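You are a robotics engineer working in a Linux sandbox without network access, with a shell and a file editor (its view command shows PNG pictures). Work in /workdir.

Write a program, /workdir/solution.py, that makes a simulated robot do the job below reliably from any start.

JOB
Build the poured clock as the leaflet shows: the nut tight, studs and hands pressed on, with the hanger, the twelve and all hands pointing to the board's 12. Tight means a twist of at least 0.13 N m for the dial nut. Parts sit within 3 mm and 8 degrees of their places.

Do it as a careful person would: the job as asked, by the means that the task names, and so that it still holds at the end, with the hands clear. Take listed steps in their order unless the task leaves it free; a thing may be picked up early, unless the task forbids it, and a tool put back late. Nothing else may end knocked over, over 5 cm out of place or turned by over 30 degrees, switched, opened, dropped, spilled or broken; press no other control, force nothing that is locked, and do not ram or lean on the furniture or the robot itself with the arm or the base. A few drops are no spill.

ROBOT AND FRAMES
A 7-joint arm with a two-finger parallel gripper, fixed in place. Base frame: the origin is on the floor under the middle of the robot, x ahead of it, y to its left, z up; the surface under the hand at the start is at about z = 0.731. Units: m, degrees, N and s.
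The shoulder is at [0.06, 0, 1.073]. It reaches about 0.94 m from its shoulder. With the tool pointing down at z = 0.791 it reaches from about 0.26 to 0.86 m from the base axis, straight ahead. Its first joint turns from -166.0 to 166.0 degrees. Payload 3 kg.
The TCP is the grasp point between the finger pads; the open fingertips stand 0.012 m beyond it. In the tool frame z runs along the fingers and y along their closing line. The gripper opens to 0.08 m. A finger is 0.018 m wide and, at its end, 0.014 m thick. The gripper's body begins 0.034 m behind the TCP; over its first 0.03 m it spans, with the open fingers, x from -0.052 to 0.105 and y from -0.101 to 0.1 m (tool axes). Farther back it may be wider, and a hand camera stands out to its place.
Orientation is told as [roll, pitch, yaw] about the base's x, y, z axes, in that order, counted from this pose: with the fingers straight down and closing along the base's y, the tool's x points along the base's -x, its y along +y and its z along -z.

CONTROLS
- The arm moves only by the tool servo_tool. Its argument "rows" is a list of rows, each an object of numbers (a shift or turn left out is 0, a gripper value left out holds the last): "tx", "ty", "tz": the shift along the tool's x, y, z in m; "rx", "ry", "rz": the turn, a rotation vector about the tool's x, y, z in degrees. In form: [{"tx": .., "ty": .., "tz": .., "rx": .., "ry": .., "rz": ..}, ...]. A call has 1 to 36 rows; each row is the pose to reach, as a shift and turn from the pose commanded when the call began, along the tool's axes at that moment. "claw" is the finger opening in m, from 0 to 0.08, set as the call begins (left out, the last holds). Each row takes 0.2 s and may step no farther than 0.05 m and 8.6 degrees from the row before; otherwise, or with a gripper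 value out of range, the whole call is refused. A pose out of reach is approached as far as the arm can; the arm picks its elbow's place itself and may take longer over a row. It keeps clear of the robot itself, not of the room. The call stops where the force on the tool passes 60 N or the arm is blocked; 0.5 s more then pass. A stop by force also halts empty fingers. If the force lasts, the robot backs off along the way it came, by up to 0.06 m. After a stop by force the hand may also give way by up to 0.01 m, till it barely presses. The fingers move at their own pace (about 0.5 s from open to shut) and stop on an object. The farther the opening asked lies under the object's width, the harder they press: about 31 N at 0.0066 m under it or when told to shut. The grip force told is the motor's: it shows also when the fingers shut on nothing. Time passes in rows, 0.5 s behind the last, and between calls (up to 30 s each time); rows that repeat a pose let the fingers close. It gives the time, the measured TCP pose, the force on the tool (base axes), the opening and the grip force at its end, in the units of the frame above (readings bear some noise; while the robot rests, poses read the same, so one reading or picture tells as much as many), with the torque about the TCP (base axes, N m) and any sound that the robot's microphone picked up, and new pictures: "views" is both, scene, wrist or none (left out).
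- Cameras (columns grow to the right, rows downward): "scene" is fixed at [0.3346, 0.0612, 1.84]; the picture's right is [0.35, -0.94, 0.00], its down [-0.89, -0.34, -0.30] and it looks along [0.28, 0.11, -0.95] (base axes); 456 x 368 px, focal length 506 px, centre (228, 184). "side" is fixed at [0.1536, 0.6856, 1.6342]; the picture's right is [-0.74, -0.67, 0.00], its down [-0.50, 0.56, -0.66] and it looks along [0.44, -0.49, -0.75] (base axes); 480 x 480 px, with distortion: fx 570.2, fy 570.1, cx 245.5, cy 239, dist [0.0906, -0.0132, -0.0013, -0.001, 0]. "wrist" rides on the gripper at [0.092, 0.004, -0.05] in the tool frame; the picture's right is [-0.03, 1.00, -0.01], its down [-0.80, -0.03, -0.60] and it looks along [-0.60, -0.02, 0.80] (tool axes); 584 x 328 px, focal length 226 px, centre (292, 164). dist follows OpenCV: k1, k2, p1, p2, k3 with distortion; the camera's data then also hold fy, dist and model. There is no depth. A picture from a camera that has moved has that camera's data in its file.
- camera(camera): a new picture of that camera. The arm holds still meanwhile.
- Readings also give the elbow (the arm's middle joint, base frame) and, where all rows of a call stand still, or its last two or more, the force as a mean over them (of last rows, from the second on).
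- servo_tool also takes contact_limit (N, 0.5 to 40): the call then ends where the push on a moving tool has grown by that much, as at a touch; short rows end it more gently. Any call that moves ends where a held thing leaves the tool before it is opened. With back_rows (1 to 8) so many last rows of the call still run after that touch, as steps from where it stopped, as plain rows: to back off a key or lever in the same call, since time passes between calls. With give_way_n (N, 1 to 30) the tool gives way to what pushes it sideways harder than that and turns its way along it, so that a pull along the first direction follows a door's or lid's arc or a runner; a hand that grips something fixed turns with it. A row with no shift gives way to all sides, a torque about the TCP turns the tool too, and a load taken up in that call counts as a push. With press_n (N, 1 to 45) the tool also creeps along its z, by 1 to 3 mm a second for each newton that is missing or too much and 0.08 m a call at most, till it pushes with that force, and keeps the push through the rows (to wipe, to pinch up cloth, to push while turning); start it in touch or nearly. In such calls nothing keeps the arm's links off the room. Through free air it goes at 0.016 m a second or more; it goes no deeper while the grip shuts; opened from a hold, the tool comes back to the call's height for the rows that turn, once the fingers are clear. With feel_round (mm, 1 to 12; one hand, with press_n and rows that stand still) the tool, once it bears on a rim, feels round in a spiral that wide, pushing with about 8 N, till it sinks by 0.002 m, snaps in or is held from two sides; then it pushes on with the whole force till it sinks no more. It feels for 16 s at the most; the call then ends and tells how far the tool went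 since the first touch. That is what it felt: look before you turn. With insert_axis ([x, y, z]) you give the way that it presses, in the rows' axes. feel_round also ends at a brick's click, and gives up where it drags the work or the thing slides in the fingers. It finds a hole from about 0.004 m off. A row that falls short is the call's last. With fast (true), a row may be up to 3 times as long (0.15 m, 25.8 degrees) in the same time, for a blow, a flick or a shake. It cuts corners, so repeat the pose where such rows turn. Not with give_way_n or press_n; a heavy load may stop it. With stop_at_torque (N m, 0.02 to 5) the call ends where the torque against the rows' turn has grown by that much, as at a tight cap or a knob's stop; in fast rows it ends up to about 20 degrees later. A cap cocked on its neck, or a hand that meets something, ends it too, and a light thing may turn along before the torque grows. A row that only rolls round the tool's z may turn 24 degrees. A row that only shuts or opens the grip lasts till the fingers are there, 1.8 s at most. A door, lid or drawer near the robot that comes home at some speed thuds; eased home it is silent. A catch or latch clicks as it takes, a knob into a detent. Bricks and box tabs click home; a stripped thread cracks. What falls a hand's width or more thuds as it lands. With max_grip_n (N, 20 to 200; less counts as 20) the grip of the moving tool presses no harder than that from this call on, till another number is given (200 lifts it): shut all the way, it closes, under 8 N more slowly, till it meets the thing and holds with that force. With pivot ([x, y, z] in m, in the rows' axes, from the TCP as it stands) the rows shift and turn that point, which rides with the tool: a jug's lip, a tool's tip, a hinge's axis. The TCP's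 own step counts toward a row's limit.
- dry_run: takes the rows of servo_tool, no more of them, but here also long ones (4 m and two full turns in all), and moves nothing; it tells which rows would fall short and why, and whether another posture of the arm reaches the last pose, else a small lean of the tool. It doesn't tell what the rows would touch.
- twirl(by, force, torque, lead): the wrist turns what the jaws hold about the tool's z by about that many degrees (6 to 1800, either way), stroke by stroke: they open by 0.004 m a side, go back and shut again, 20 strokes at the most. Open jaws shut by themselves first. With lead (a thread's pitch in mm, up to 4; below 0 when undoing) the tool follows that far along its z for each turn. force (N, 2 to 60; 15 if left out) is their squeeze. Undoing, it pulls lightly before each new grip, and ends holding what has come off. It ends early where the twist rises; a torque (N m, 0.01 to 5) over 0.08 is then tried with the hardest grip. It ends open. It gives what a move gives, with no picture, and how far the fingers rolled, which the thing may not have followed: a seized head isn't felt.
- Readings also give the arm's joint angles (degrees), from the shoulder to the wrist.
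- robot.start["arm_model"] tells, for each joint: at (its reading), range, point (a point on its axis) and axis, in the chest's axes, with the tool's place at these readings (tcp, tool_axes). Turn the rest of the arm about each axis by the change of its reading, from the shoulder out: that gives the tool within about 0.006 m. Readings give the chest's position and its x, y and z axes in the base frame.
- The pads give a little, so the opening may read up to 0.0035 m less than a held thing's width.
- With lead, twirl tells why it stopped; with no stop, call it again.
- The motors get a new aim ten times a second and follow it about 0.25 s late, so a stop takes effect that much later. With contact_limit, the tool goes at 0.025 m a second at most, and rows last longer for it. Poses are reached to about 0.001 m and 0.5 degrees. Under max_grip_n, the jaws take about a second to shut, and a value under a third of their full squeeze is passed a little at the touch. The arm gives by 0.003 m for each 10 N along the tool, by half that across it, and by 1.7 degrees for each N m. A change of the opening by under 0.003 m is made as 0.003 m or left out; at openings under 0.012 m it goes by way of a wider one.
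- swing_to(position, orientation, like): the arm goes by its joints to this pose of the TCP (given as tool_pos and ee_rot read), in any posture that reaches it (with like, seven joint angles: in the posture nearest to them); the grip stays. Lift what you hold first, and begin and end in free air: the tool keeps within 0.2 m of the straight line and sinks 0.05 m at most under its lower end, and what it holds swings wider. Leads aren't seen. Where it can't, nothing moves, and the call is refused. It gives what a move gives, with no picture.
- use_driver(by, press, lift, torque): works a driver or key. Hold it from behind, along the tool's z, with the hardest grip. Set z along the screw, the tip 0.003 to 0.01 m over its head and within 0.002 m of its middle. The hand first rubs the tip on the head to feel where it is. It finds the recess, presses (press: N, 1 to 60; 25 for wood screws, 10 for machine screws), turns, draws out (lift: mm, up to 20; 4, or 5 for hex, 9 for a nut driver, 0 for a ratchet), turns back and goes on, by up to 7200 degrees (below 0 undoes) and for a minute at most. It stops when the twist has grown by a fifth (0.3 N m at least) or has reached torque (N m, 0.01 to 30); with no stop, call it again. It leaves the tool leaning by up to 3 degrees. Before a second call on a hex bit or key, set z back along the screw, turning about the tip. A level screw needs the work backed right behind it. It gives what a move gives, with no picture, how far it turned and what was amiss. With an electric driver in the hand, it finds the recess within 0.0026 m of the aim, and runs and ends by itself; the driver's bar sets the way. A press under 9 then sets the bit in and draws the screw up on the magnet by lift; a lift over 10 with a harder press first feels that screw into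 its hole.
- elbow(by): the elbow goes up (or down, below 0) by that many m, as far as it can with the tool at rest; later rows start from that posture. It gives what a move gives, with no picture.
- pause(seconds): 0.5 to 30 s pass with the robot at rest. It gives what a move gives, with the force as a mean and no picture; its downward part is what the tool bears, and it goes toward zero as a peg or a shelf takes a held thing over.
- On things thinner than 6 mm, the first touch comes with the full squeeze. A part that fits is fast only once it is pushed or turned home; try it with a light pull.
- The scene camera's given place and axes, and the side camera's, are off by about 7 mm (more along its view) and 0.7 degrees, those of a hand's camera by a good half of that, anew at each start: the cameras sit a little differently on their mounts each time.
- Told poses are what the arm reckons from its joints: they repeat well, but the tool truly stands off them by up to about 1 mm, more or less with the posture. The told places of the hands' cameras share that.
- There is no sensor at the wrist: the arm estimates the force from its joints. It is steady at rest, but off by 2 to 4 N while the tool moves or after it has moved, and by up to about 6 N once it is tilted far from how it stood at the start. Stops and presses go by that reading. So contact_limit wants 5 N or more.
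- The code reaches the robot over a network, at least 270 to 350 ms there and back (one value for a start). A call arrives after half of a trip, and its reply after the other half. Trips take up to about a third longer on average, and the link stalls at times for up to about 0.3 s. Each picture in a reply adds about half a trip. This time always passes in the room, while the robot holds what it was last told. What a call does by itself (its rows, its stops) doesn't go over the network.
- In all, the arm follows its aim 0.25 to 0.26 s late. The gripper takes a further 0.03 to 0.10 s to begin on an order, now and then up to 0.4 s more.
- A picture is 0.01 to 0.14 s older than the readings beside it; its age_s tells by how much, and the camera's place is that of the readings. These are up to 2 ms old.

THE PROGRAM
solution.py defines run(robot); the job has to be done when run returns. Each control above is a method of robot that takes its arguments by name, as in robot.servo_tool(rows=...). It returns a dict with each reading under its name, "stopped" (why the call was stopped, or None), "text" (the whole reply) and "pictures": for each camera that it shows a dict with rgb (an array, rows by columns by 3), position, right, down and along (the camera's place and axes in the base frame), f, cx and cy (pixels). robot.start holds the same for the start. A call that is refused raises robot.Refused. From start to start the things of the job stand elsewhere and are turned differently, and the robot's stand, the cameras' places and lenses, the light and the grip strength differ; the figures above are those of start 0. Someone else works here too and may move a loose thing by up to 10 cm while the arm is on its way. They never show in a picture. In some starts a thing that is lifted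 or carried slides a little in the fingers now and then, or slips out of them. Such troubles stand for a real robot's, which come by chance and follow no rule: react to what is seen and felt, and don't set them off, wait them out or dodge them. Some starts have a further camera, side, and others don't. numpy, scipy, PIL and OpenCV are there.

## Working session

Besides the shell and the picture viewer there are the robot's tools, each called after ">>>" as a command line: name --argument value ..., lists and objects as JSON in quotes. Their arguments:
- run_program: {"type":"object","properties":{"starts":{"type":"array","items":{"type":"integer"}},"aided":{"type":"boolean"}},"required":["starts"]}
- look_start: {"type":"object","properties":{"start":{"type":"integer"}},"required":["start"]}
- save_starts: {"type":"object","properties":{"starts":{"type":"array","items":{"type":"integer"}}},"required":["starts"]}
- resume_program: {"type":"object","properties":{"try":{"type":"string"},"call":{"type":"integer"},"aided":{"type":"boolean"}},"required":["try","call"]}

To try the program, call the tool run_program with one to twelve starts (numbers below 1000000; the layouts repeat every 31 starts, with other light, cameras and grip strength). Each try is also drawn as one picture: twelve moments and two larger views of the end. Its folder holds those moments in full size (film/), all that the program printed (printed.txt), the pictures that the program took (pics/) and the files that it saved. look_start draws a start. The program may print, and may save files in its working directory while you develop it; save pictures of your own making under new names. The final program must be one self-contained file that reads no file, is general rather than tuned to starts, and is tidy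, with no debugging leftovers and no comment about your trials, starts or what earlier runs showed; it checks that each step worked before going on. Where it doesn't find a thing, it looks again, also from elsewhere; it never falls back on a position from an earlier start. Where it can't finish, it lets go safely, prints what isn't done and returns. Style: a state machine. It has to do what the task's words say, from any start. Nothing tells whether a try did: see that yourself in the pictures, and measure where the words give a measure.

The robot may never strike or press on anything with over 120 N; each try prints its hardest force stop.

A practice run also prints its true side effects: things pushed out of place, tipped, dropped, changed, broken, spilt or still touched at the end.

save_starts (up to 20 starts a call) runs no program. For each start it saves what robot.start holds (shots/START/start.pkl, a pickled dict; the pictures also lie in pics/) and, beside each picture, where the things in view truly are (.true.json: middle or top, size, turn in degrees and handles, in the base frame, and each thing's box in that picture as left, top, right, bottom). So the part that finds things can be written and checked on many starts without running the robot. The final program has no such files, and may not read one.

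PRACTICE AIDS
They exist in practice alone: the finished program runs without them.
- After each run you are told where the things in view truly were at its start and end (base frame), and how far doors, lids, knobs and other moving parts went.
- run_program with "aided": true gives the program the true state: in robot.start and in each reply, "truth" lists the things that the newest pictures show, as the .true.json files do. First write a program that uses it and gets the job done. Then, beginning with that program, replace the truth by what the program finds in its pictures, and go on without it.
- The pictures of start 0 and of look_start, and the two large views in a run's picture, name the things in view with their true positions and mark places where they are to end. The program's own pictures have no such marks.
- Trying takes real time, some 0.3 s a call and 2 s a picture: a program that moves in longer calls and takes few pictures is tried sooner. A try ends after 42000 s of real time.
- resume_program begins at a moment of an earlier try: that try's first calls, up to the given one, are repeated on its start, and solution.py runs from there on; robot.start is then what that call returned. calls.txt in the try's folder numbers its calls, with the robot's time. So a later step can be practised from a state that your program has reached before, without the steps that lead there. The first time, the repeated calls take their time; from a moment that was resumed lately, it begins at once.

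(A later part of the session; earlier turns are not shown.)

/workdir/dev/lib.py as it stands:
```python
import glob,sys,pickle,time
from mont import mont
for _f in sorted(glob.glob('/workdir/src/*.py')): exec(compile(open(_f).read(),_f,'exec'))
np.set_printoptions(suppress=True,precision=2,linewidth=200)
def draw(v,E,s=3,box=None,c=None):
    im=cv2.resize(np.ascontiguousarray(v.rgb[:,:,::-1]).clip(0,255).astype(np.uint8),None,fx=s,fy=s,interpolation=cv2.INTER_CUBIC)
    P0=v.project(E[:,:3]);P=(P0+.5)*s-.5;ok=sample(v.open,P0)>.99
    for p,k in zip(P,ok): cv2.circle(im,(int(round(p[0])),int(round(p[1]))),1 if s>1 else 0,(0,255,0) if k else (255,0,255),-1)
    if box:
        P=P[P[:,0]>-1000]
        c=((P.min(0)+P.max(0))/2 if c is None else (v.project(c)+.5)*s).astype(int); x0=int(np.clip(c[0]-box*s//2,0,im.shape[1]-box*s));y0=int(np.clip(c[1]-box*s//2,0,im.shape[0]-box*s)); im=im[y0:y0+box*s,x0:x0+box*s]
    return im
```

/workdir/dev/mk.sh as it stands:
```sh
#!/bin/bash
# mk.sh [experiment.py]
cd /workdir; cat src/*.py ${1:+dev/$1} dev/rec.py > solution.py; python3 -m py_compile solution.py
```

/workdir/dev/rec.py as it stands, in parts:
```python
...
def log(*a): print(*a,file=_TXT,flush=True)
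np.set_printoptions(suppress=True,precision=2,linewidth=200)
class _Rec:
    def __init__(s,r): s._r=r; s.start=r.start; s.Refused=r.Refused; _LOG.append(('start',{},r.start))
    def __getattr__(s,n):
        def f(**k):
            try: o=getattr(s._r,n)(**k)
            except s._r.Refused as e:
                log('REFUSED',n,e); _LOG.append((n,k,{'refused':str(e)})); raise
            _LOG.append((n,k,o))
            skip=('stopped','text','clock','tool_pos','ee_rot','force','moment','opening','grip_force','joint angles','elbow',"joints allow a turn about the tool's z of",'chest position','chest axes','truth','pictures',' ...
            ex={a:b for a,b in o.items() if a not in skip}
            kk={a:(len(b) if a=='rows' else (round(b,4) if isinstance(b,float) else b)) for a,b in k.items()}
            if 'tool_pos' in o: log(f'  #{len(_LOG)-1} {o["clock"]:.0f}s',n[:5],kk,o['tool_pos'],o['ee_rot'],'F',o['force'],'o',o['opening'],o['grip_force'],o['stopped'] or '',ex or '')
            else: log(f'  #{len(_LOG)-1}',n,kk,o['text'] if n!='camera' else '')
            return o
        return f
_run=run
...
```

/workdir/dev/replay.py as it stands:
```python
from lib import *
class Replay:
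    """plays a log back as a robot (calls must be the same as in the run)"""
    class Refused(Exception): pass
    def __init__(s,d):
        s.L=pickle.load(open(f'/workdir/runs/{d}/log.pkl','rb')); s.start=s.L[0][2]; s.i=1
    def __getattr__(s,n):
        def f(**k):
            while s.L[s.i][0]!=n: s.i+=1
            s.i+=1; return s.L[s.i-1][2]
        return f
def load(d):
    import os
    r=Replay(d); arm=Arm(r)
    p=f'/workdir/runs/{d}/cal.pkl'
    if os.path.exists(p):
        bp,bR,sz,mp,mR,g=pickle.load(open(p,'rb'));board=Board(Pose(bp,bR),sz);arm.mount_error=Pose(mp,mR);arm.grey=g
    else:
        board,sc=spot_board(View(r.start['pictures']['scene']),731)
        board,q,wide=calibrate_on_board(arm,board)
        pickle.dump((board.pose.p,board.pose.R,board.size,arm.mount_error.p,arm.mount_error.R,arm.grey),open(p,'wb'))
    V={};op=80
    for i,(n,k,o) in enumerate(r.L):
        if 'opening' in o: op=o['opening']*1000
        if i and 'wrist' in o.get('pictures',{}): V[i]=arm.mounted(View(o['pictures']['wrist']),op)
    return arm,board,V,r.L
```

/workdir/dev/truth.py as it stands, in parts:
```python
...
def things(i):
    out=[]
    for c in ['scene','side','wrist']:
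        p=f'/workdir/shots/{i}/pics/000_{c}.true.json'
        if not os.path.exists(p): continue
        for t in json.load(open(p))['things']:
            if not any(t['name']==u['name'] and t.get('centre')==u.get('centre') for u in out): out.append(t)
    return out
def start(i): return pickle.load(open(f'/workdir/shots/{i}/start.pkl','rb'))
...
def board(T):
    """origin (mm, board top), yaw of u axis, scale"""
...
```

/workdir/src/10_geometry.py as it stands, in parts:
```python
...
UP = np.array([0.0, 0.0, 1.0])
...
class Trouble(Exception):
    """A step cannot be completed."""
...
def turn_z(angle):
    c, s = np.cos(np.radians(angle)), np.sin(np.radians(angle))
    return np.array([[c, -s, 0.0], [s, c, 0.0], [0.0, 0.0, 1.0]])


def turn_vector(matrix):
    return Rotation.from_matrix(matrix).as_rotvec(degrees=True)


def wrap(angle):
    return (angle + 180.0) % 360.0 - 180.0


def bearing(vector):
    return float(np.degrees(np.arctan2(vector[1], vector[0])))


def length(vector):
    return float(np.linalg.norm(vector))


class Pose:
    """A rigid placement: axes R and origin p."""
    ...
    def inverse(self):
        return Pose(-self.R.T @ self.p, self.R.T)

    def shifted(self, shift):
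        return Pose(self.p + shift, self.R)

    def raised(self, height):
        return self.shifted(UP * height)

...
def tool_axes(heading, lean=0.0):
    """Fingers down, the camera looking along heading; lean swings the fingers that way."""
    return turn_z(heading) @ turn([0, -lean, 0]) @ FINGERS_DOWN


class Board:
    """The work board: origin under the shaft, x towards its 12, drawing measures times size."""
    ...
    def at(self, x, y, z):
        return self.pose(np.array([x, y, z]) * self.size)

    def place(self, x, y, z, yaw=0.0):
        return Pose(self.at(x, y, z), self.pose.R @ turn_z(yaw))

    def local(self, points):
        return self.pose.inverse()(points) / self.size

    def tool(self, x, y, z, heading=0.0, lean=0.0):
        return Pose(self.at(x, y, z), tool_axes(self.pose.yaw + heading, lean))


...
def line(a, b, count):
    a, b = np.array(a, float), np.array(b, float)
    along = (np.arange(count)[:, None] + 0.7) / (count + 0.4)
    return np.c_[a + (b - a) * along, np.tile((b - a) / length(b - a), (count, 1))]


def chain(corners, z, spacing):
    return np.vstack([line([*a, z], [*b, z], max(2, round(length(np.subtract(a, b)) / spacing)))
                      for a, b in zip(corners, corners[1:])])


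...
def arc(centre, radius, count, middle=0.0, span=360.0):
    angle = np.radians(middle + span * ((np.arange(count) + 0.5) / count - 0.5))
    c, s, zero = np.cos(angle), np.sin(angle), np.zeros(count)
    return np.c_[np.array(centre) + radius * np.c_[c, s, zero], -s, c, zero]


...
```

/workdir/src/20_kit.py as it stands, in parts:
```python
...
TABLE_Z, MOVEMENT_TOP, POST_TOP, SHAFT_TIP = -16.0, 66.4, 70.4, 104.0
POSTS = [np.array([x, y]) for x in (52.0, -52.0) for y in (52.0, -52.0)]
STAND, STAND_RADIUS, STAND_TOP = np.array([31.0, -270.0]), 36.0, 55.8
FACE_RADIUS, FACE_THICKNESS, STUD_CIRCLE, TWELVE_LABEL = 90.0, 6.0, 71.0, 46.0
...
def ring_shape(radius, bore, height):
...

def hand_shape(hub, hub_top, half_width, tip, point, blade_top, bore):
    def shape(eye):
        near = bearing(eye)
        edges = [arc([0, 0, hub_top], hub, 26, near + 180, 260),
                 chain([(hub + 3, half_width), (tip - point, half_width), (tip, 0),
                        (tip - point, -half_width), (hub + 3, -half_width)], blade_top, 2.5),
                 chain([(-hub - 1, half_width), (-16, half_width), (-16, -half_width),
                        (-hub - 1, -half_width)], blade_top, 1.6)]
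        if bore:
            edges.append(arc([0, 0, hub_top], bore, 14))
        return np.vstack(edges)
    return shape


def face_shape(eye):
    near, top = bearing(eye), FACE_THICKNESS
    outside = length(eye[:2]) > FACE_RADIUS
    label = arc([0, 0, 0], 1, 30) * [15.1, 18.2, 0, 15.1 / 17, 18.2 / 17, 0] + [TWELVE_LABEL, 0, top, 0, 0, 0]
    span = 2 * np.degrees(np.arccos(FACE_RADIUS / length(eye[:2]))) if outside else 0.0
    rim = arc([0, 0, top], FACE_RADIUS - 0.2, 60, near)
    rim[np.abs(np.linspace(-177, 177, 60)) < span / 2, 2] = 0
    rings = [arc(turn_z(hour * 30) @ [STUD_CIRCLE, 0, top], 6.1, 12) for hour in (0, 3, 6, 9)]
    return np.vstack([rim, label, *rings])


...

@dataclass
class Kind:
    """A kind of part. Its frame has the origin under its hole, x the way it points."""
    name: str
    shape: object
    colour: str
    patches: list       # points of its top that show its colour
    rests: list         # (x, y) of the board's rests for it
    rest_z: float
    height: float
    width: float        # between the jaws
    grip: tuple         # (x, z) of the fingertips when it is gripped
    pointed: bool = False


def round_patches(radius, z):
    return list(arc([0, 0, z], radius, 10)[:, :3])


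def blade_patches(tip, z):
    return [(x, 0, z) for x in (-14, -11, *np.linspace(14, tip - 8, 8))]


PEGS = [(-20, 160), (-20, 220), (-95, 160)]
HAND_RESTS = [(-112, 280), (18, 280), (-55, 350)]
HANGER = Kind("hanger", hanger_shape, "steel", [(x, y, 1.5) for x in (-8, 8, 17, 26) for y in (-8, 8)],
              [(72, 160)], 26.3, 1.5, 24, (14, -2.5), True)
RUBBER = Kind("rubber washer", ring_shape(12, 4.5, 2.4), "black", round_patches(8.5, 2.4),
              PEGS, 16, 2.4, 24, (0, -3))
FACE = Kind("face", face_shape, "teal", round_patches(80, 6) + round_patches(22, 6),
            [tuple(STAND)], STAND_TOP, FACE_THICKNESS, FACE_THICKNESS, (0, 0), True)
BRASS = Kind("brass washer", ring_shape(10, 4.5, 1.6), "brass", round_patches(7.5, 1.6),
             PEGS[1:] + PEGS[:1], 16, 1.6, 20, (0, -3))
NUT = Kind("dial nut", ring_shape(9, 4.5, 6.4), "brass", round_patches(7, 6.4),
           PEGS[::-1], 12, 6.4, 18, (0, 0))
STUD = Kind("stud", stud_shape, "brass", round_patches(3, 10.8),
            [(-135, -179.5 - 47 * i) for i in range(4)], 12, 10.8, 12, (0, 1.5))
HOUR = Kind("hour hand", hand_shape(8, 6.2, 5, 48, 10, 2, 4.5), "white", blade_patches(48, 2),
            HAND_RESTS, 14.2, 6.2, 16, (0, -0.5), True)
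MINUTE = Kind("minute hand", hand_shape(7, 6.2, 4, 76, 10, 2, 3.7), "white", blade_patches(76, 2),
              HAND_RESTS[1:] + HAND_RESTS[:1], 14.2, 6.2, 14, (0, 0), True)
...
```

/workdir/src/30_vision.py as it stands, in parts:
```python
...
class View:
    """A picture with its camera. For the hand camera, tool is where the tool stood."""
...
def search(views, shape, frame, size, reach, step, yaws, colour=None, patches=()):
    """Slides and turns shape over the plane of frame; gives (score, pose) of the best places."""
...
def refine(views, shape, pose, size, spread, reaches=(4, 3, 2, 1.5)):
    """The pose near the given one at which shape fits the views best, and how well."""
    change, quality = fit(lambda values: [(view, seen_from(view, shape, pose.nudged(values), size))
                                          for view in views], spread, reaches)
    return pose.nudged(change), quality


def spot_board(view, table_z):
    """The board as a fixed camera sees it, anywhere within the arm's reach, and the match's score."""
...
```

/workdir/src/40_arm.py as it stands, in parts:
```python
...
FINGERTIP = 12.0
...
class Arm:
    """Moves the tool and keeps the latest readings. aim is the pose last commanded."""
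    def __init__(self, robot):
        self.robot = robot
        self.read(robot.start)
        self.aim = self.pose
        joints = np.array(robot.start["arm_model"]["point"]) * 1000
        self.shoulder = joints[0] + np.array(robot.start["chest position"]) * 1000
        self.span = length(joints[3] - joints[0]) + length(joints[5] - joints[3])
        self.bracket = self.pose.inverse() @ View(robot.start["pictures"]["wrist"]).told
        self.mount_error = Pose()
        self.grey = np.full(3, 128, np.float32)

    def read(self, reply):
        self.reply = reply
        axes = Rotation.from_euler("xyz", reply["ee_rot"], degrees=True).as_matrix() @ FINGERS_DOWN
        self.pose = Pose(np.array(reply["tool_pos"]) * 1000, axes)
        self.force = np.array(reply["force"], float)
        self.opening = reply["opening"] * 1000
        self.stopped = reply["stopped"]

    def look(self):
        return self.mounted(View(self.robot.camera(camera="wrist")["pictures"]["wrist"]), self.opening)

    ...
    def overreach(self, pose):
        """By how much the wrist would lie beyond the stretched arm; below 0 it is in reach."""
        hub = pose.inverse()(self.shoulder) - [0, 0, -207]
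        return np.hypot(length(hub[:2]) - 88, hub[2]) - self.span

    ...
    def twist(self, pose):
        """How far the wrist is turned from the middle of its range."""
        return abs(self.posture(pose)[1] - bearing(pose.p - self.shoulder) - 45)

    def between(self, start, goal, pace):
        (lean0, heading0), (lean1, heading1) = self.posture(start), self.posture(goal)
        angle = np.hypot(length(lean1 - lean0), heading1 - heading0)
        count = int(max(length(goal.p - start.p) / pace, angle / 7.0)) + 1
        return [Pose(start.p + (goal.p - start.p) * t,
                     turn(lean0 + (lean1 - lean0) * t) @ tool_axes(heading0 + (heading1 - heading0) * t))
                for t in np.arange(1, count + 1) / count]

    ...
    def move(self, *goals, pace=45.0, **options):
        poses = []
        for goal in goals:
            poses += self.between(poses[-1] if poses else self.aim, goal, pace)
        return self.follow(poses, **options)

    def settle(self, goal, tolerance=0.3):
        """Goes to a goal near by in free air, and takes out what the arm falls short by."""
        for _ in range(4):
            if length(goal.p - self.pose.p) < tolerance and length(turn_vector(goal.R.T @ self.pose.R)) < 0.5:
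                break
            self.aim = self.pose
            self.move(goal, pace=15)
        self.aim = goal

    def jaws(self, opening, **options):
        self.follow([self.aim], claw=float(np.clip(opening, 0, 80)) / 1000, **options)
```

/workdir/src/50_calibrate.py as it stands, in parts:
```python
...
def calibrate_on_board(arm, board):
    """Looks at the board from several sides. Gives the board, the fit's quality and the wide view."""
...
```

View /workdir/v/a.png

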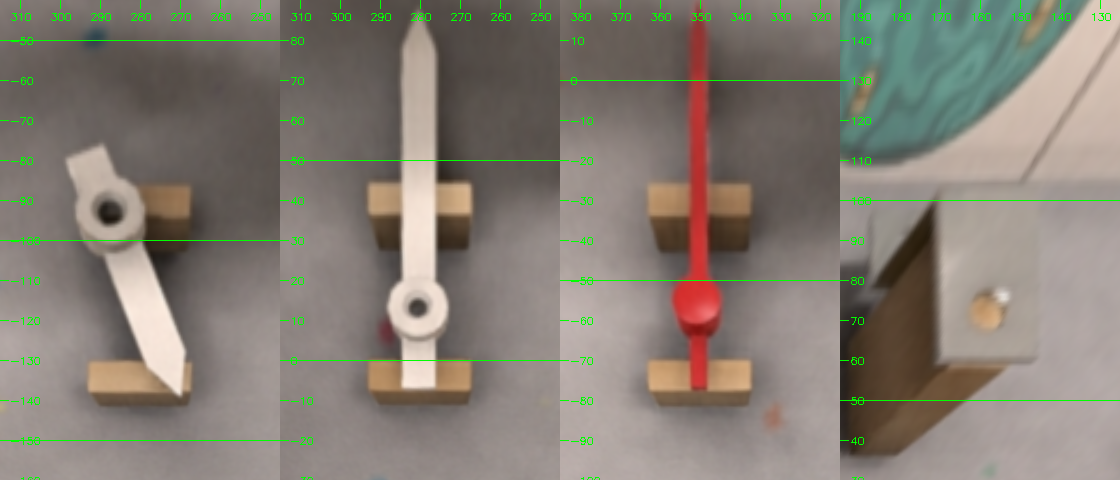

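```bash
cd /workdir && python3 - <<'E'
import re
p='src/20_kit.py'; s=open(p).read()
a=s.index('def hand_shape'); b=s.index('def face_shape')
s=s[:a]+'''def hand_shape(hub, hub_top, half_width, tip, bore):
    def shape(eye):
        blade = 2.7
        tail = blade * np.clip(0.5 + (eye[0] + 18) / 20, 0, 1)
        edges = [arc([0, 0, hub_top], hub, 26, bearing(eye) + 180, 220),
                 chain([(hub + 4, half_width), (tip - 10, half_width), (tip, 0),
                        (tip - 10, -half_width), (hub + 4, -half_width)], blade, 2.5),
                 line([-18, half_width, tail], [-18, -half_width, tail], 5)]
        edges += [line([-hub - 2, y, blade], [-18, y, blade], 4) for y in (half_width, -half_width)]
        if bore:
            edges.append(arc([0, 0, hub_top], bore, 14))
        return np.vstack(edges)
    return shape


'''+s[b:]
a=s.index('@dataclass')
s=s[:a]+'''@dataclass
class Kind:
    """A kind of part. Its frame has the origin under its hole, x the way it points."""
    name: str
    shape: object
    colour: str
    patches: list       # points of its top that show its colour
    rests: list         # (x, y) of the board's rests for it
    rest_z: float
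    height: float
    width: float        # between the jaws
    grip: tuple         # (x, z) of the fingertips when it is gripped
    pointed: bool = False


def round_patches(radius, z):
    return list(arc([0, 0, z], radius, 10)[:, :3])


def blade_patches(tip):
    return [(x, 0, 2.7) for x in (-15, -12, *np.linspace(14, tip - 8, 8))]


PEGS = [(-20, 160), (-20, 220), (-95, 160)]
HAND_RESTS = [(-112, 280), (18, 280), (-52, 350)]
HANGER = Kind("hanger", hanger_shape, "steel", [(x, y, 1.5) for x in (-8, 8, 17, 26) for y in (-8, 8)],
              [(72, 160)], 26.3, 1.5, 24, (10, -2), True)
RUBBER = Kind("rubber washer", ring_shape(12, 4.5, 2.4), "black", round_patches(8.5, 2.4),
              PEGS, 16, 2.4, 24, (0, -2))
FACE = Kind("face", face_shape, "teal", round_patches(80, 6) + round_patches(22, 6),
            [tuple(STAND)], STAND_TOP, FACE_THICKNESS, FACE_THICKNESS, (0, 0), True)
BRASS = Kind("brass washer", ring_shape(10, 4.5, 1.6), "brass", round_patches(7.5, 1.6),
             PEGS[1:] + PEGS[:1], 16, 1.6, 20, (0, -2))
NUT = Kind("dial nut", ring_shape(9, 4.5, 6.4), "brass", round_patches(7, 6.4),
           PEGS[::-1], 12, 6.4, 18, (0, 0.5))
STUD = Kind("stud", stud_shape, "brass", round_patches(3, 10.8),
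            [(-135, -179.5 - 47 * i) for i in range(4)], 12, 10.8, 12, (0, 2.5))
HOUR = Kind("hour hand", hand_shape(7.7, 6.2, 5, 46, 4.1), "white", blade_patches(46),
            HAND_RESTS, 14.1, 6.2, 16, (0, 0.8), True)
MINUTE = Kind("minute hand", hand_shape(6.8, 6.2, 4, 74, 3.3), "white", blade_patches(74),
              HAND_RESTS[1:] + HAND_RESTS[:1], 14.1, 6.2, 14, (0, 0.8), True)
SECOND = Kind("second hand", hand_shape(5.5, 8.2, 2, 77.5, 0), "red", blade_patches(78),
              HAND_RESTS[::-1], 14.1, 9, 11, (0, 0.8), True)
'''
open(p,'w').write(s)
E
cat > src/45_room.py <<'E'


# ---------------------------------------------------------------- room for the hand

def block(x0, x1, y0, y1, top):
    """An upright solid: middle, half sides, rounding and top, in the board's frame."""
    return (x0 + x1) / 2, (y0 + y1) / 2, (x1 - x0) / 2, (y1 - y0) / 2, 0, top


def pillar(centre, radius, top):
    return centre[0], centre[1], 0, 0, radius, top


FIXTURES = [block(-900, 900, -1200, 1200, TABLE_Z), block(-190, 150, -430, 430, 0),
            block(-35, 35, -35, 35, 59), block(-28, 28, -28, 28, MOVEMENT_TOP),
            *[pillar(post, 6, POST_TOP) for post in POSTS], pillar(STAND, STAND_RADIUS, STAND_TOP),
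            block(-146, -124, -340, -160, 12), block(60, 98, 153, 167, HANGER.rest_z),
            *[pillar(kind.rests[0], 6.5, kind.rest_z) for kind in (RUBBER, BRASS, NUT)],
            *[block(x + side - 4, x + side + 4, y - 13, y + 13, 14) for x, y in HAND_RESTS for side in (-22, 22)]]
SHAFT = pillar((0, 0), 4, SHAFT_TIP)
LEAFLET_FOOT, LEAFLET_SLOPE, LEAFLET_HALF_WIDTH = 160.0, 60.0, 225.0


def gaps_to(solids, points):
    """The distance from each point to the nearest solid, below 0 inside."""
    solids = np.array(solids, float)
    out = np.abs(points[:, None, :2] - solids[:, :2]) - solids[:, 2:4]
    side = np.linalg.norm(np.maximum(out, 0), axis=2) + np.minimum(out.max(2), 0) - solids[:, 4]
    above = points[:, 2:] - solids[:, 5]
    return (np.hypot(np.maximum(side, 0), np.maximum(above, 0)) + np.minimum(np.maximum(side, above), 0)).min(1)


def gaps_to_leaflet(points):
    slope = np.radians(LEAFLET_SLOPE)
    ahead = (LEAFLET_FOOT - points[:, 0]) * np.sin(slope) + (points[:, 2] - TABLE_Z) * np.cos(slope)
    return np.maximum(ahead, np.abs(points[:, 1]) - LEAFLET_HALF_WIDTH)


def box_points(xs, ys, zs, spacing):
    grid = np.stack(np.meshgrid(*[np.linspace(low, high, int(abs(high - low) / spacing) + 2)
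                                  for low, high in (xs, ys, zs)]), -1).reshape(-1, 3)
    return grid[np.isin(grid[:, 0], xs) | np.isin(grid[:, 1], ys) | np.isin(grid[:, 2], zs)]


HAND_BODY = np.vstack([box_points((-32, 32), (-102, 102), (-100, -34), 14),
                       box_points((-52, 105), (-22, 22), (-80, -34), 16),
                       box_points((-45, 45), (-45, 45), (-260, -100), 40)])


def finger_points(opening):
    finger = box_points((-9, 9), (0, 14), (-34, FINGERTIP), 6)
    finger[:, 1] = opening / 2 + finger[:, 1] * np.interp(finger[:, 2], (-34, -5), (2.2, 1))
    return np.vstack([finger, finger * [1, -1, 1]])
E
cat > dev/t5.py <<'E'
from replay import *
import truth
class R: pass
for i in range(31):
    r=R(); r.start=truth.start(i); arm=Arm(r); T=truth.things(i); o,yaw,s=truth.board(T); b=Board(Pose(o,turn_z(yaw+90)),s)
    def need(x,y,z,hs):
        for l in range(0,60,2):
            if any(arm.overreach(b.tool(x,y,z,h,l*np.sign(np.cos(np.radians(h)))))<-10 for h in hs): return l
    print(i,'%.0f'%arm.span,'shaft',['%.0f'%arm.overreach(b.tool(x,0,z)) for x,z in ((0,80),(45,160))],'12hole',need(71,0,88,[0,-15]),'hanger',need(80,160,36,[0]),'look',need(125,160,75,[0]),'stud',need(-135,-320,26,[-40,-20]),'min',need(10,280,27,[0]),'sec',need(-60,350,27,[0]),'brass',need(-20,220,27,[0,20]),'face',need(31,-270,72,[0,-20,-40]))
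E
cd dev && OMP_NUM_THREADS=1 python3 t5.py
```

```text
0 719 shaft ['-111', '-69'] 12hole 0 hanger 0 look 2 stud 0 min 0 sec 0 brass 0 face 6
1 719 shaft ['-162', '-122'] 12hole 0 hanger 0 look 0 stud 0 min 0 sec 0 brass 0 face 0
2 719 shaft ['-94', '-53'] 12hole 0 hanger 0 look 0 stud 8 min 0 sec 0 brass 0 face 38
3 719 shaft ['-127', '-87'] 12hole 0 hanger 0 look 0 stud 0 min 0 sec 0 brass 0 face 10
4 719 shaft ['-84', '-44'] 12hole 0 hanger 0 look 0 stud 6 min 0 sec 0 brass 0 face 38
5 719 shaft ['-132', '-89'] 12hole 0 hanger 0 look 0 stud 0 min 0 sec 0 brass 0 face 8
6 719 shaft ['-30', '12'] 12hole 16 hanger 16 look 32 stud 0 min 0 sec 0 brass 0 face 42
7 719 shaft ['-173', '-133'] 12hole 0 hanger 0 look 0 stud 0 min 0 sec 0 brass 0 face 0
8 719 shaft ['-77', '-37'] 12hole 0 hanger 0 look 6 stud 0 min 0 sec 0 brass 0 face 28
9 719 shaft ['-129', '-87'] 12hole 0 hanger 0 look 0 stud 0 min 0 sec 0 brass 0 face 8
10 719 shaft ['-42', '-1'] 12hole 12 hanger 14 look 28 stud 0 min 0 sec 0 brass 0 face 28
11 719 shaft ['-89', '-48'] 12hole 0 hanger 0 look 6 stud 0 min 0 sec 0 brass 0 face 22
12 719 shaft ['-90', '-47'] 12hole 0 hanger 12 look 28 stud 0 min 6 sec 0 brass 0 face 0
13 719 shaft ['-36', '4'] 12hole 12 hanger 16 look 30 stud 0 min 0 sec 0 brass 0 face 28
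14 719 shaft ['-89', '-45'] 12hole 0 hanger 2 look 14 stud 0 min 0 sec 0 brass 0 face 10
15 719 shaft ['-49', '-9'] 12hole 8 hanger 2 look 16 stud 4 min 0 sec 0 brass 0 face None
16 719 shaft ['-86', '-45'] 12hole 0 hanger 0 look 6 stud 0 min 0 sec 0 brass 0 face 16
17 719 shaft ['-70', '-30'] 12hole 2 hanger 0 look 4 stud 8 min 0 sec 0 brass 0 face None
18 719 shaft ['-169', '-131'] 12hole 0 hanger 0 look 0 stud 0 min 0 sec 0 brass 0 face 0
19 719 shaft ['-70', '-28'] 12hole 2 hanger 2 look 14 stud 0 min 0 sec 0 brass 0 face 20
20 719 shaft ['-65', '-24'] 12hole 4 hanger 4 look 16 stud 0 min 0 sec 0 brass 0 face 20
21 719 shaft ['-136', '-94'] 12hole 0 hanger 0 look 0 stud 0 min 0 sec 0 brass 0 face 6
22 719 shaft ['-134', '-91'] 12hole 0 hanger 0 look 0 stud 0 min 0 sec 0 brass 0 face 2
23 719 shaft ['-86', '-46'] 12hole 0 hanger 0 look 4 stud 0 min 0 sec 0 brass 0 face 24
24 719 shaft ['-75', '-33'] 12hole 2 hanger 0 look 12 stud 0 min 0 sec 0 brass 0 face 22
25 719 shaft ['-146', '-105'] 12hole 0 hanger 0 look 0 stud 0 min 0 sec 0 brass 0 face 2
26 719 shaft ['-81', '-38'] 12hole 0 hanger 0 look 12 stud 0 min 0 sec 0 brass 0 face 16
27 719 shaft ['-81', '-43'] 12hole 0 hanger 0 look 6 stud 0 min 0 sec 0 brass 0 face 26
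28 719 shaft ['-88', '-46'] 12hole 0 hanger 0 look 4 stud 0 min 0 sec 0 brass 0 face 24
29 719 shaft ['-94', '-53'] 12hole 0 hanger 0 look 4 stud 0 min 0 sec 0 brass 0 face 20
30 719 shaft ['-104', '-63'] 12hole 0 hanger 0 look 0 stud 0 min 0 sec 0 brass 0 face 18
```

```bash
cd /workdir && cat > src/60_bench.py <<'E'


# ---------------------------------------------------------------- working at the board

TRAVEL_Z = 150.0
ALL_YAWS = np.arange(-180, 180, 3.0)


class Bench:
    """The arm at the work board. loose holds a solid for each part whose place is known."""

    def __init__(self, arm, board):
        self.arm, self.board = arm, board
        self.loose = {}

    def room(self, tool, opening, but=None):
        """The room that the hand has to spare at this pose, below 0 if it would touch something."""
        solids = [*FIXTURES, SHAFT, *(solid for name, some in self.loose.items() if name != but for solid in some)]
        fingers = self.board.local(tool(finger_points(opening)))
        spare = min(gaps_to(solids, fingers).min() - 0.3, gaps_to_leaflet(fingers).min())
        if spare < 0:
            return spare
        body = self.board.local(tool(HAND_BODY))
        return min(spare, gaps_to(solids, body).min() - 5, gaps_to_leaflet(body).min() - 5)

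    def allows(self, tool, opening, but=None):
        return self.arm.overreach(tool) < -8 and self.arm.twist(tool) < 160 and self.room(tool, opening, but) >= 0

    def travel(self, goal, **options):
        """Up, across and down to the goal."""
        level = self.board.at(0, 0, TRAVEL_Z)[2]
        corners = [pose.raised(max(level - pose.p[2], 0)) for pose in (self.arm.aim, goal)]
        direct = self.arm.between(self.arm.aim, goal, 12)
        if len(direct) < 10 and all(self.room(pose, self.arm.opening) > 3 for pose in direct):
            corners = []
        return self.arm.move(*corners, goal, **options)

    def viewpoint(self, point, heading, past, height):
        """A pose with the fingers past the point and above it, as near to the heading as can be."""
        for rise in (0, 25, 50, 90):
            for swing in sorted(range(-165, 181, 15), key=abs):
                axes = tool_axes(heading + swing)
                tool = Pose(point - axes[:, 0] * past + UP * (height + rise), axes)
                if self.allows(tool, 60):
                    return tool
        raise Trouble("there is no place to look from")

    def grasp(self, kind, part, seat):
        """The tool's poses for taking the part and for putting it on its seat."""
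        size, best = self.board.size, (np.inf, None, None)
        headings = [part.yaw, part.yaw + 180] if kind.pointed else self.board.pose.yaw + np.arange(-165, 181, 15)
        headings = sorted(headings, key=lambda heading: abs(wrap(heading - self.board.pose.yaw)))
        for lean in sorted(range(-28, 29, 4), key=abs):
            tip = np.array([kind.grip[0], 0, kind.grip[1]]) * size + UP * 7 * abs(np.sin(np.radians(lean)))

            def tool(pose, heading):
                axes = tool_axes(heading, lean)
                return Pose(pose(tip) - axes[:, 2] * FINGERTIP, axes)

            for heading in headings:
                take = tool(part, heading)
                if self.allows(take, kind.width + 12, kind.name):
                    for turned in [heading + seat.yaw - part.yaw] if kind.pointed else headings:
                        if self.allows(tool(seat, turned).raised(5), kind.width + 8, kind.name):
                            return take, tool(seat, turned)
        raise Trouble(f"the {kind.name} cannot be gripped where it lies")
E
python3 - <<'E'
p='/workdir/dev/rec.py'; s=open(p).read()
s=s.replace("            return o\n","""            if 'truth' in o and _B: _truth(o['truth'])
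            return o
""")
s=s.replace("class _Rec:","""_B=[];_LAST={}
def _truth(T):
    b=_B[-1];n=0
    for t in T:
        key=t['name']
        if key=='hour stud':
            c=np.array(t['centre']);key=None
            if any(k[0]=='S' and length(np.array(v[0])-c)<.0012 for k,v in _LAST.items()): continue
            key='S%d'%len(_LAST)
        v=(t['centre'],t['yaw'],t['tilt'])
        if _LAST.get(key)!=v:
            _LAST[key]=v; log('      T',t['name'],b.local(np.array(t['centre'])*1000).round(1),'yaw %.0f'%wrap(t['yaw']+90-b.pose.yaw),'tilt',t['tilt'],'z',((np.array(t['foot_top_z'])*1000-b.pose.p[2])/b.size).round(1))
def _loc(o):
    if not _B: return o['tool_pos'],o['ee_rot']
    b=_B[-1];return b.local(np.array(o['tool_pos'])*1000).round(1),np.round(np.array(o['ee_rot'])-[0,0,b.pose.yaw],1)
class _Rec:""")
s=s.replace("o['tool_pos'],o['ee_rot'],'F',o['force'],'o',o['opening']","*_loc(o),'F',o['force'],'o',round(o['opening']*1000,1)")
open(p,'w').write(s)
p='/workdir/src/40_arm.py'; s=open(p).read()
a=s.index('    def settle'); b=s.index('    def jaws')
s=s[:a]+'''    def settle(self, goal, tolerance=0.45):
        """Comes down on a goal in free air, in short steps that take out the arm's lag."""
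        lag = np.zeros(3)
        for height in (4.0, 2.0, 0.0):
            self.move(goal.raised(height).shifted(-lag), pace=10)
            miss = (self.pose.p - goal.p) * [1, 1, 0]
            if length(miss) > tolerance:
                lag += 0.6 * miss

'''+s[b:]
open(p,'w').write(s)
E
cat > dev/e3.py <<'E'

def find(bench,k,rest):
    arm,board=bench.arm,bench.board
    pt=board.at(*rest,k.rest_z+k.height)
    bench.travel(bench.viewpoint(pt,board.pose.yaw,45,45),claw=.05);views=[arm.look()]
    f=search(views,k.shape,board.place(*rest,k.rest_z),board.size,22 if not k.pointed else 35,1.0,ALL_YAWS if k.pointed else [0],k.colour,k.patches)
    p,q=refine(views,k.shape,f[0][1],board.size,[3,3,.2,0,0,5 if k.pointed else 0])
    log('found',k.name,f[0][0],q,board.local(p.p),wrap(p.yaw-board.pose.yaw))
    return p,views
def pick(bench,k,rest,seat):
    arm,board=bench.arm,bench.board
    p,views=find(bench,k,rest)
    take,put=bench.grasp(k,p,seat)
    bench.travel(take.raised(25));views.append(arm.look())
    p2,q=refine(views,k.shape,p,board.size,[3,3,.3,0,0,5 if k.pointed else 0])
    log('refined',q,board.local(p2.p),wrap(p2.yaw-board.pose.yaw))
    G=p.inverse()@take; seat=put@G.inverse()
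    take=p2@G
    arm.jaws(k.width+12)
    arm.settle(take.raised(k.height+3))
    arm.move(arm.aim.raised(-k.height-3),pace=4,contact_limit=8)
    arm.jaws(0,max_grip_n=20); arm.look()
    hold=arm.pose.inverse()@p2
    log('hold',hold.p,'open',arm.opening,k.width*board.size)
    arm.move(arm.aim.raised(25),pace=10);arm.look()
    return hold,seat
def put(bench,k,hold,seat,above,stop=0):
    arm,board=bench.arm,bench.board
    goal=seat@hold.inverse()
    arm.move(arm.aim.raised(60))
    bench.travel(goal.raised(above+10));arm.settle(goal.raised(above));arm.look()
    if above>25: arm.move(arm.aim.raised(-(above-21)),pace=4,contact_limit=8);above=21;log('miss',arm.pose.p-goal.p)
    arm.move(arm.aim.raised(-above+stop),pace=3,contact_limit=8);log('miss',arm.pose.p-goal.p);arm.look()
def release(bench,k):
    arm=bench.arm
    arm.jaws(k.width+8);arm.move(arm.aim.raised(45),pace=15);arm.look()
def setup(robot):
    arm=Arm(robot)
    board,sc=spot_board(View(robot.start['pictures']['scene']),731)
    board,q,wide=calibrate_on_board(arm,board);_B.append(board)
    log('board',board.pose.p,board.pose.yaw,board.size,'q',q,'mount',arm.mount_error.p,turn_vector(arm.mount_error.R),arm.grey)
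    _pk.dump((board.pose.p,board.pose.R,board.size,arm.mount_error.p,arm.mount_error.R,arm.grey),open('cal.pkl','wb'))
    return arm,board,Bench(arm,board)
E
cat dev/e3.py > dev/e3a.py; cat >> dev/e3a.py <<'E'
def run(robot):
    arm,board,bench=setup(robot)
    for k,z in ((HANGER,66.4),(RUBBER,68)):
        hold,seat=pick(bench,k,k.rests[0],board.place(0,0,z))
        put(bench,k,hold,seat,40,2.5 if k is HANGER else 1);release(bench,k)
E
dev/mk.sh e3a.py
```

```text
(no output)
```

>>> run_program --starts '[3]' --aided true

```text
start 3: the program ran to its end; ended at 92 s after 60 calls; force stops 0; side effects: none; picture: runs/008_start3/film.png
truly, at the start (base frame, m): clock hanger middle [0.788, 0.085, 0.757], turned -79.0 degrees; rubber washer middle [0.685, 0.065, 0.756], turned -79.0 degrees; poured clock face middle [0.815, -0.333, 0.795], turned 96.0 degrees; brass washer middle [0.676, 0.121, 0.755], turned -107.0 degrees; dial nut middle [0.615, 0.052, 0.754], turned -90.0 degrees; hour stud middle [0.64, -0.276, 0.753], turned -173.0 degrees; hour stud middle [0.648, -0.32, 0.753], turned 51.0 degrees; hour stud middle [0.657, -0.364, 0.753], turned -103.0 degrees; hour stud middle [0.666, -0.408, 0.753], turned -113.0 degrees; hour hand middle [0.578, 0.162, 0.755], turned 122.0 degrees; minute hand middle [0.718, 0.188, 0.755], turned -79.0 degrees; second hand middle [0.641, 0.241, 0.757], turned -79.0 degrees
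truly, at the end (base frame, m): clock hanger middle [0.75, -0.078, 0.796], turned -79.0 degrees; rubber washer middle [0.733, -0.082, 0.823], turned -76.0 degrees; poured clock face middle [0.815, -0.333, 0.795], turned 96.0 degrees; brass washer middle [0.674, 0.121, 0.755], turned -107.0 degrees; dial nut middle [0.614, 0.052, 0.754], turned -90.0 degrees; hour stud middle [0.639, -0.276, 0.753], turned -172.0 degrees; hour stud middle [0.648, -0.32, 0.753], turned 51.0 degrees; hour stud middle [0.657, -0.364, 0.753], turned -103.0 degrees; hour stud middle [0.665, -0.408, 0.753], turned -113.0 degrees; hour hand middle [0.577, 0.162, 0.755], turned 123.0 degrees; minute hand middle [0.716, 0.188, 0.755], turned -79.0 degrees; second hand middle [0.639, 0.241, 0.757], turned -79.0 degrees; clock movement middle [0.732, -0.082, 0.813], turned -79.0 degrees; clock work board middle [0.714, -0.085, 0.765], turned -79.0 degrees; clock leaflet middle [0.97, -0.036, 0.856], turned -79.0 degrees
```

```bash
cd /workdir && tail -n +11 runs/008_start3/log.txt | grep -v camera | cut -c1-190
```

```text
board [733.21 -82.14 739.25] 11.069933121759012 0.9556764086347426 q 0.9496981891348089 mount [ 1.5  -7.16  6.28] [-0.12 -0.15 -0.35] [155.92 147.54 143.58]
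  #11 31s servo {'rows': 16, 'claw': 0.05} [118.3 160.2  74.2] [ 0.   0.  -0.2] F [0.8, -0.7, 0.7] o 50.0 0.0  
      T clock hanger [ 89.8 160.6  18.6] yaw -0 tilt 0 z [10.2 26.9]
      T rubber washer [-19.9 160.8  17.5] yaw -0 tilt 0 z [15.4 18.6]
      T poured clock face [  33.6 -274.    58.3] yaw 175 tilt 0 z [55.2 60.4]
      T brass washer [-17.9 220.1  16.5] yaw -28 tilt 0 z [15.4 17.5]
      T dial nut [-94.4 161.5  15.4] yaw -11 tilt 0 z [12.3 18.6]
      T hour stud [-134.7 -180.4   14.4] yaw -94 tilt 0 z [ 7.1 22.8]
      T hour stud [-135.3 -227.1   14.4] yaw 130 tilt 0 z [ 7.1 22.8]
      T hour stud [-134.9 -274.1   14.4] yaw -24 tilt 0 z [ 7.1 22.8]
      T hour stud [-134.5 -321.1   14.4] yaw -34 tilt 0 z [ 7.1 22.8]
      T hour hand [-110.3  281.9   16.5] yaw -159 tilt 0 z [14.4 19.6]
      T minute hand [ 38.7 280.5  16.5] yaw -0 tilt 0 z [14.4 19.6]
      T second hand [-29.8 350.4  18.6] yaw -0 tilt 0 z [14.4 22.8]
      T clock movement [ 0.8 -0.  77.2] yaw -0 tilt 0 z [ 50.  103.3]
      T clock leaflet [252.4  -0.2 122.2] yaw -0 tilt 0 z [-16.  261.3]
      T clock work board [-19.5  -0.3  26.9] yaw -0 tilt 0 z [-16.   69.8]
found hanger 0.9683048129081726 0.8625 [ 69.79 160.27  26.26] 0.02936211490492724
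  #13 33s servo {'rows': 2} [ 81.1 160.5  64.5] [ 0.2  7.8 -0.2] F [1.7, -1.7, 2.3] o 50.0 0.0  
refined 0.92 [ 70.03 160.46  26.29] -0.1594965324812847
  #15 35s servo {'rows': 1, 'claw': 0.036} [ 81.  160.5  64. ] [ 0.2  7.9 -0.2] F [1.8, -1.6, 2.0] o 36.0 0.2  {'mean force': [1.89, -1.66, 1.98]}
  #16 36s servo {'rows': 2} [ 80.7 160.5  46.8] [ 0.2  7.9 -0.2] F [0.1, -0.2, 1.1] o 36.0 0.1  
  #17 37s servo {'rows': 1} [ 81.6 160.8  44. ] [ 0.2  7.9 -0.2] F [-0.1, -0.9, 2.2] o 36.0 0.0  
  #18 38s servo {'rows': 1} [ 81.6 160.5  42.1] [ 0.2  7.9 -0.2] F [-0.6, 0.4, 3.0] o 36.0 0.0  
  #19 39s servo {'rows': 2, 'contact_limit': 8} [ 81.3 160.7  36.7] [ 0.2  8.  -0.2] F [0.0, 0.6, 2.9] o 36.0 0.1  
  #20 42s servo {'rows': 1, 'claw': 0.0, 'max_grip_n': 20} [ 81.4 160.7  37.1] [ 0.2  7.9 -0.2] F [1.1, -0.1, 1.9] o 22.0 17.7  {'mean force': [0.84, 0.01, 2.1]}
hold [ 9.38 -0.27 11.72] open 22.0 22.936233807233823
  #22 44s servo {'rows': 3} [ 81.5 160.8  63.3] [ 0.2  8.  -0.2] F [0.3, -1.4, 0.5] o 22.0 17.3  
      T clock hanger [ 89.8 160.6  44.7] yaw -0 tilt 0 z [36.4 54.1]
      T clock hanger [ 89.8 160.6  45.8] yaw -0 tilt 0 z [36.4 54.1]
  #24 45s servo {'rows': 2} [ 81.2 160.5 125.8] [ 0.2  7.9 -0.2] F [0.8, -0.3, 0.9] o 22.0 18.5  
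      T clock hanger [ 88.8 160.8 107.5] yaw -0 tilt 0 z [ 99.1 115.9]
  #25 47s servo {'rows': 6} [ 10.   -0.1 129.3] [ 0.2  7.9 -0.2] F [0.3, -0.7, 2.6] o 22.0 17.8  
      T clock hanger [ 17.9  -0.2 110.7] yaw -0 tilt 0 z [102.3 120.1]
  #26 48s servo {'rows': 1} [ 11.    0.2 123.2] [ 0.2  7.9 -0.2] F [0.5, -0.4, 3.3] o 22.0 17.5  
      T clock hanger [ 19.1   0.7 105.4] yaw -0 tilt 0 z [ 96.  113.8]
  #27 50s servo {'rows': 1} [ 10.8   0.3 121. ] [ 0.2  7.9 -0.2] F [0.5, -0.5, 3.6] o 22.0 18.3  
      T clock hanger [ 19.1   0.7 103.3] yaw -0 tilt 0 z [ 93.9 111.7]
  #28 51s servo {'rows': 1} [ 11.1   0.2 118.9] [ 0.2  7.9 -0.2] F [-0.2, -1.3, 3.2] o 22.0 18.0  
      T clock hanger [ 19.1   0.7 100.2] yaw -0 tilt 0 z [ 91.8 109.6]
      T clock hanger [ 19.1   0.7 101.2] yaw -0 tilt 0 z [ 91.8 109.6]
  #30 53s servo {'rows': 5, 'contact_limit': 8} [11.   0.6 98.7] [ 0.2  7.9 -0.2] F [-1.0, -0.3, 2.6] o 22.0 18.4  
      T clock hanger [19.1  0.7 79.3] yaw -0 tilt 3 z [69.8 89.7]
miss [-0.46  0.22 20.57]
  #31 55s servo {'rows': 7, 'contact_limit': 8} [11.2  0.4 80. ] [ 0.2  7.9 -0.2] F [-0.3, -0.7, 1.6] o 22.0 18.0  
      T clock hanger [19.1  0.7 60.4] yaw -0 tilt 3 z [51.  70.9]
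      T clock movement [-0.2  0.2 77.2] yaw -0 tilt 0 z [ 50.  103.3]
miss [-0.26  0.12  2.67]
  #33 58s servo {'rows': 1, 'claw': 0.032} [11.1  0.5 80. ] [ 0.2  7.9 -0.2] F [-0.4, -0.8, 1.8] o 32.0 0.1  {'mean force': [-0.39, -0.76, 1.73]}
      T clock hanger [19.1  0.7 58.3] yaw -0 tilt 0 z [50.  67.8]
  #34 59s servo {'rows': 4} [ 10.5   1.  126.6] [ 0.2  8.  -0.2] F [-1.0, -1.1, -0.8] o 32.0 0.0  
      T clock hanger [19.1  0.7 59.4] yaw -0 tilt 0 z [50.  67.8]
  #36 62s servo {'rows': 7, 'claw': 0.05} [ 26.4 160.   65.2] [-0.1  0.  -0.1] F [0.1, -0.5, 1.5] o 50.0 0.1  
found rubber washer 1.1423405408859253 0.9629629629629629 [-19.95 160.43  15.94] 0.0
  #38 64s servo {'rows': 3} [-21.3 160.8  52.7] [-0.1 -0.2 15.1] F [1.4, -0.4, 2.8] o 50.0 0.1  
refined 0.8888888888888888 [-19.68 160.47  15.73] 0.0
  #40 67s servo {'rows': 1, 'claw': 0.036} [-21.  160.9  52.7] [-0.1 -0.1 14.9] F [1.5, -0.2, 2.7] o 36.4 0.0  {'mean force': [1.53, -0.24, 2.76]}
  #41 68s servo {'rows': 2} [-20.6 160.9  36.8] [-0.1 -0.1 14.9] F [0.5, 0.4, 1.8] o 36.4 0.1  
  #42 69s servo {'rows': 1} [-20.4 159.9  33.7] [-0.1 -0.1 14.9] F [-0.7, 0.5, 2.2] o 36.4 0.2  
  #43 70s servo {'rows': 1} [-19.6 161.4  31.7] [-0.1 -0.1 14.9] F [-0.8, -0.4, 2.0] o 36.4 0.0  
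  #44 71s servo {'rows': 2, 'contact_limit': 8} [-19.9 160.7  25.8] [-0.1 -0.1 14.9] F [-0.8, -0.4, 3.2] o 36.4 0.0  
  #45 74s servo {'rows': 1, 'claw': 0.0, 'max_grip_n': 20} [-20.  160.6  25.7] [-0.1 -0.1 14.9] F [-1.1, -0.5, 3.4] o 14.0 20.8  {'mean force': [-0.81, -0.47, 3.18]}
      T rubber washer [-19.9 160.8  21.7] yaw 11 tilt 5 z [16.5 26.9]
      T clock work board [-19.3   0.7  26.9] yaw -0 tilt 0 z [-16.   69.8]
hold [-0.23 -0.16  9.52] open 14.0 22.936233807233823
  #47 76s servo {'rows': 3} [-20.1 160.4  52.1] [-0.2  0.  14.8] F [0.1, -1.3, -0.9] o 7.9 20.2  
      T clock hanger [18.1  0.9 59.4] yaw -0 tilt 0 z [50.  67.8]
      T rubber washer [-19.9 160.8  48.9] yaw 15 tilt 8 z [43.7 54.1]
      T brass washer [-20.  220.5  16.5] yaw -28 tilt 0 z [15.4 17.5]
      T dial nut [-95.5 161.7  15.4] yaw -11 tilt 0 z [12.3 18.6]
      T hour hand [-111.4  282.1   16.5] yaw -158 tilt 0 z [14.4 19.6]
      T minute hand [ 36.6 280.9  16.5] yaw -0 tilt 0 z [14.4 19.6]
      T second hand [-31.8 350.8  18.6] yaw -0 tilt 0 z [14.4 22.8]
      T clock movement [-1.2  0.4 77.2] yaw -0 tilt 0 z [ 50.  103.3]
      T clock work board [-20.3   0.9  26.9] yaw -0 tilt 0 z [-16.   69.8]
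  #49 78s servo {'rows': 2} [-19.5 160.8 115.6] [-0.2  0.  14.8] F [1.4, -0.5, 0.7] o 7.9 20.7  
      T rubber washer [-18.9 160.6 112.7] yaw 15 tilt 7 z [107.5 118. ]
  #50 81s servo {'rows': 6} [ -1.2  -0.6 130.1] [-0.1 -0.1  0.2] F [-0.4, -0.1, 2.2] o 7.9 19.7  
      T rubber washer [ -0.4  -0.8 127.4] yaw 1 tilt 8 z [121.1 132.6]
  #51 82s servo {'rows': 1} [ -1.2  -0.  123.5] [-0.1  0.   0.2] F [0.5, -1.0, 1.5] o 7.9 20.8  
      T rubber washer [ -1.2   0.4 120.1] yaw 1 tilt 8 z [114.8 126.3]
  #52 83s servo {'rows': 1} [ -0.1   0.6 121.4] [-0.1  0.   0.2] F [-0.4, -0.7, 1.0] o 7.9 20.8  
      T rubber washer [ -0.2   0.2 118. ] yaw 1 tilt 8 z [112.7 124.3]
  #53 84s servo {'rows': 1} [ -0.3   0.4 119.2] [-0.1  0.   0.2] F [-0.4, -1.3, 0.7] o 7.9 20.9  
      T rubber washer [ -0.2   0.2 115.9] yaw 1 tilt 8 z [110.7 122.2]
  #55 86s servo {'rows': 5, 'contact_limit': 8} [ -0.3   0.4 105.7] [-0.1  0.   0.2] F [-0.4, 0.5, 1.5] o 7.9 19.9 stopped in row 5: the force on the tool changed by as much as was asked; th
      T rubber washer [ -0.2   0.2 103.3] yaw 1 tilt 8 z [ 97.  108.6]
miss [-0.13  0.21 26.54]
  #56 88s servo {'rows': 7, 'contact_limit': 8} [  0.4  -0.1 105.7] [-0.1  0.   0.2] F [-1.0, 0.5, 3.8] o 7.9 20.7 stopped in row 3: the force on the tool changed by as much as was asked; th
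      T rubber washer [  0.8  -0.  102.3] yaw 1 tilt 8 z [ 97.  108.6]
miss [ 0.67 -0.19 26.54]
  #58 90s servo {'rows': 1, 'claw': 0.032} [ -0.6   0.6 105.2] [-0.1  0.   0.2] F [-1.4, -0.7, 1.8] o 31.7 0.0  {'mean force': [-0.78, -0.08, 2.2]}
      T rubber washer [-0.2  0.2 87.6] yaw 3 tilt 46 z [77.2 98.1]
  #59 91s servo {'rows': 4} [ -1.1   0.6 152.8] [-0.1  0.  -0.3] F [0.9, -0.5, -0.3] o 31.7 0.0  
```

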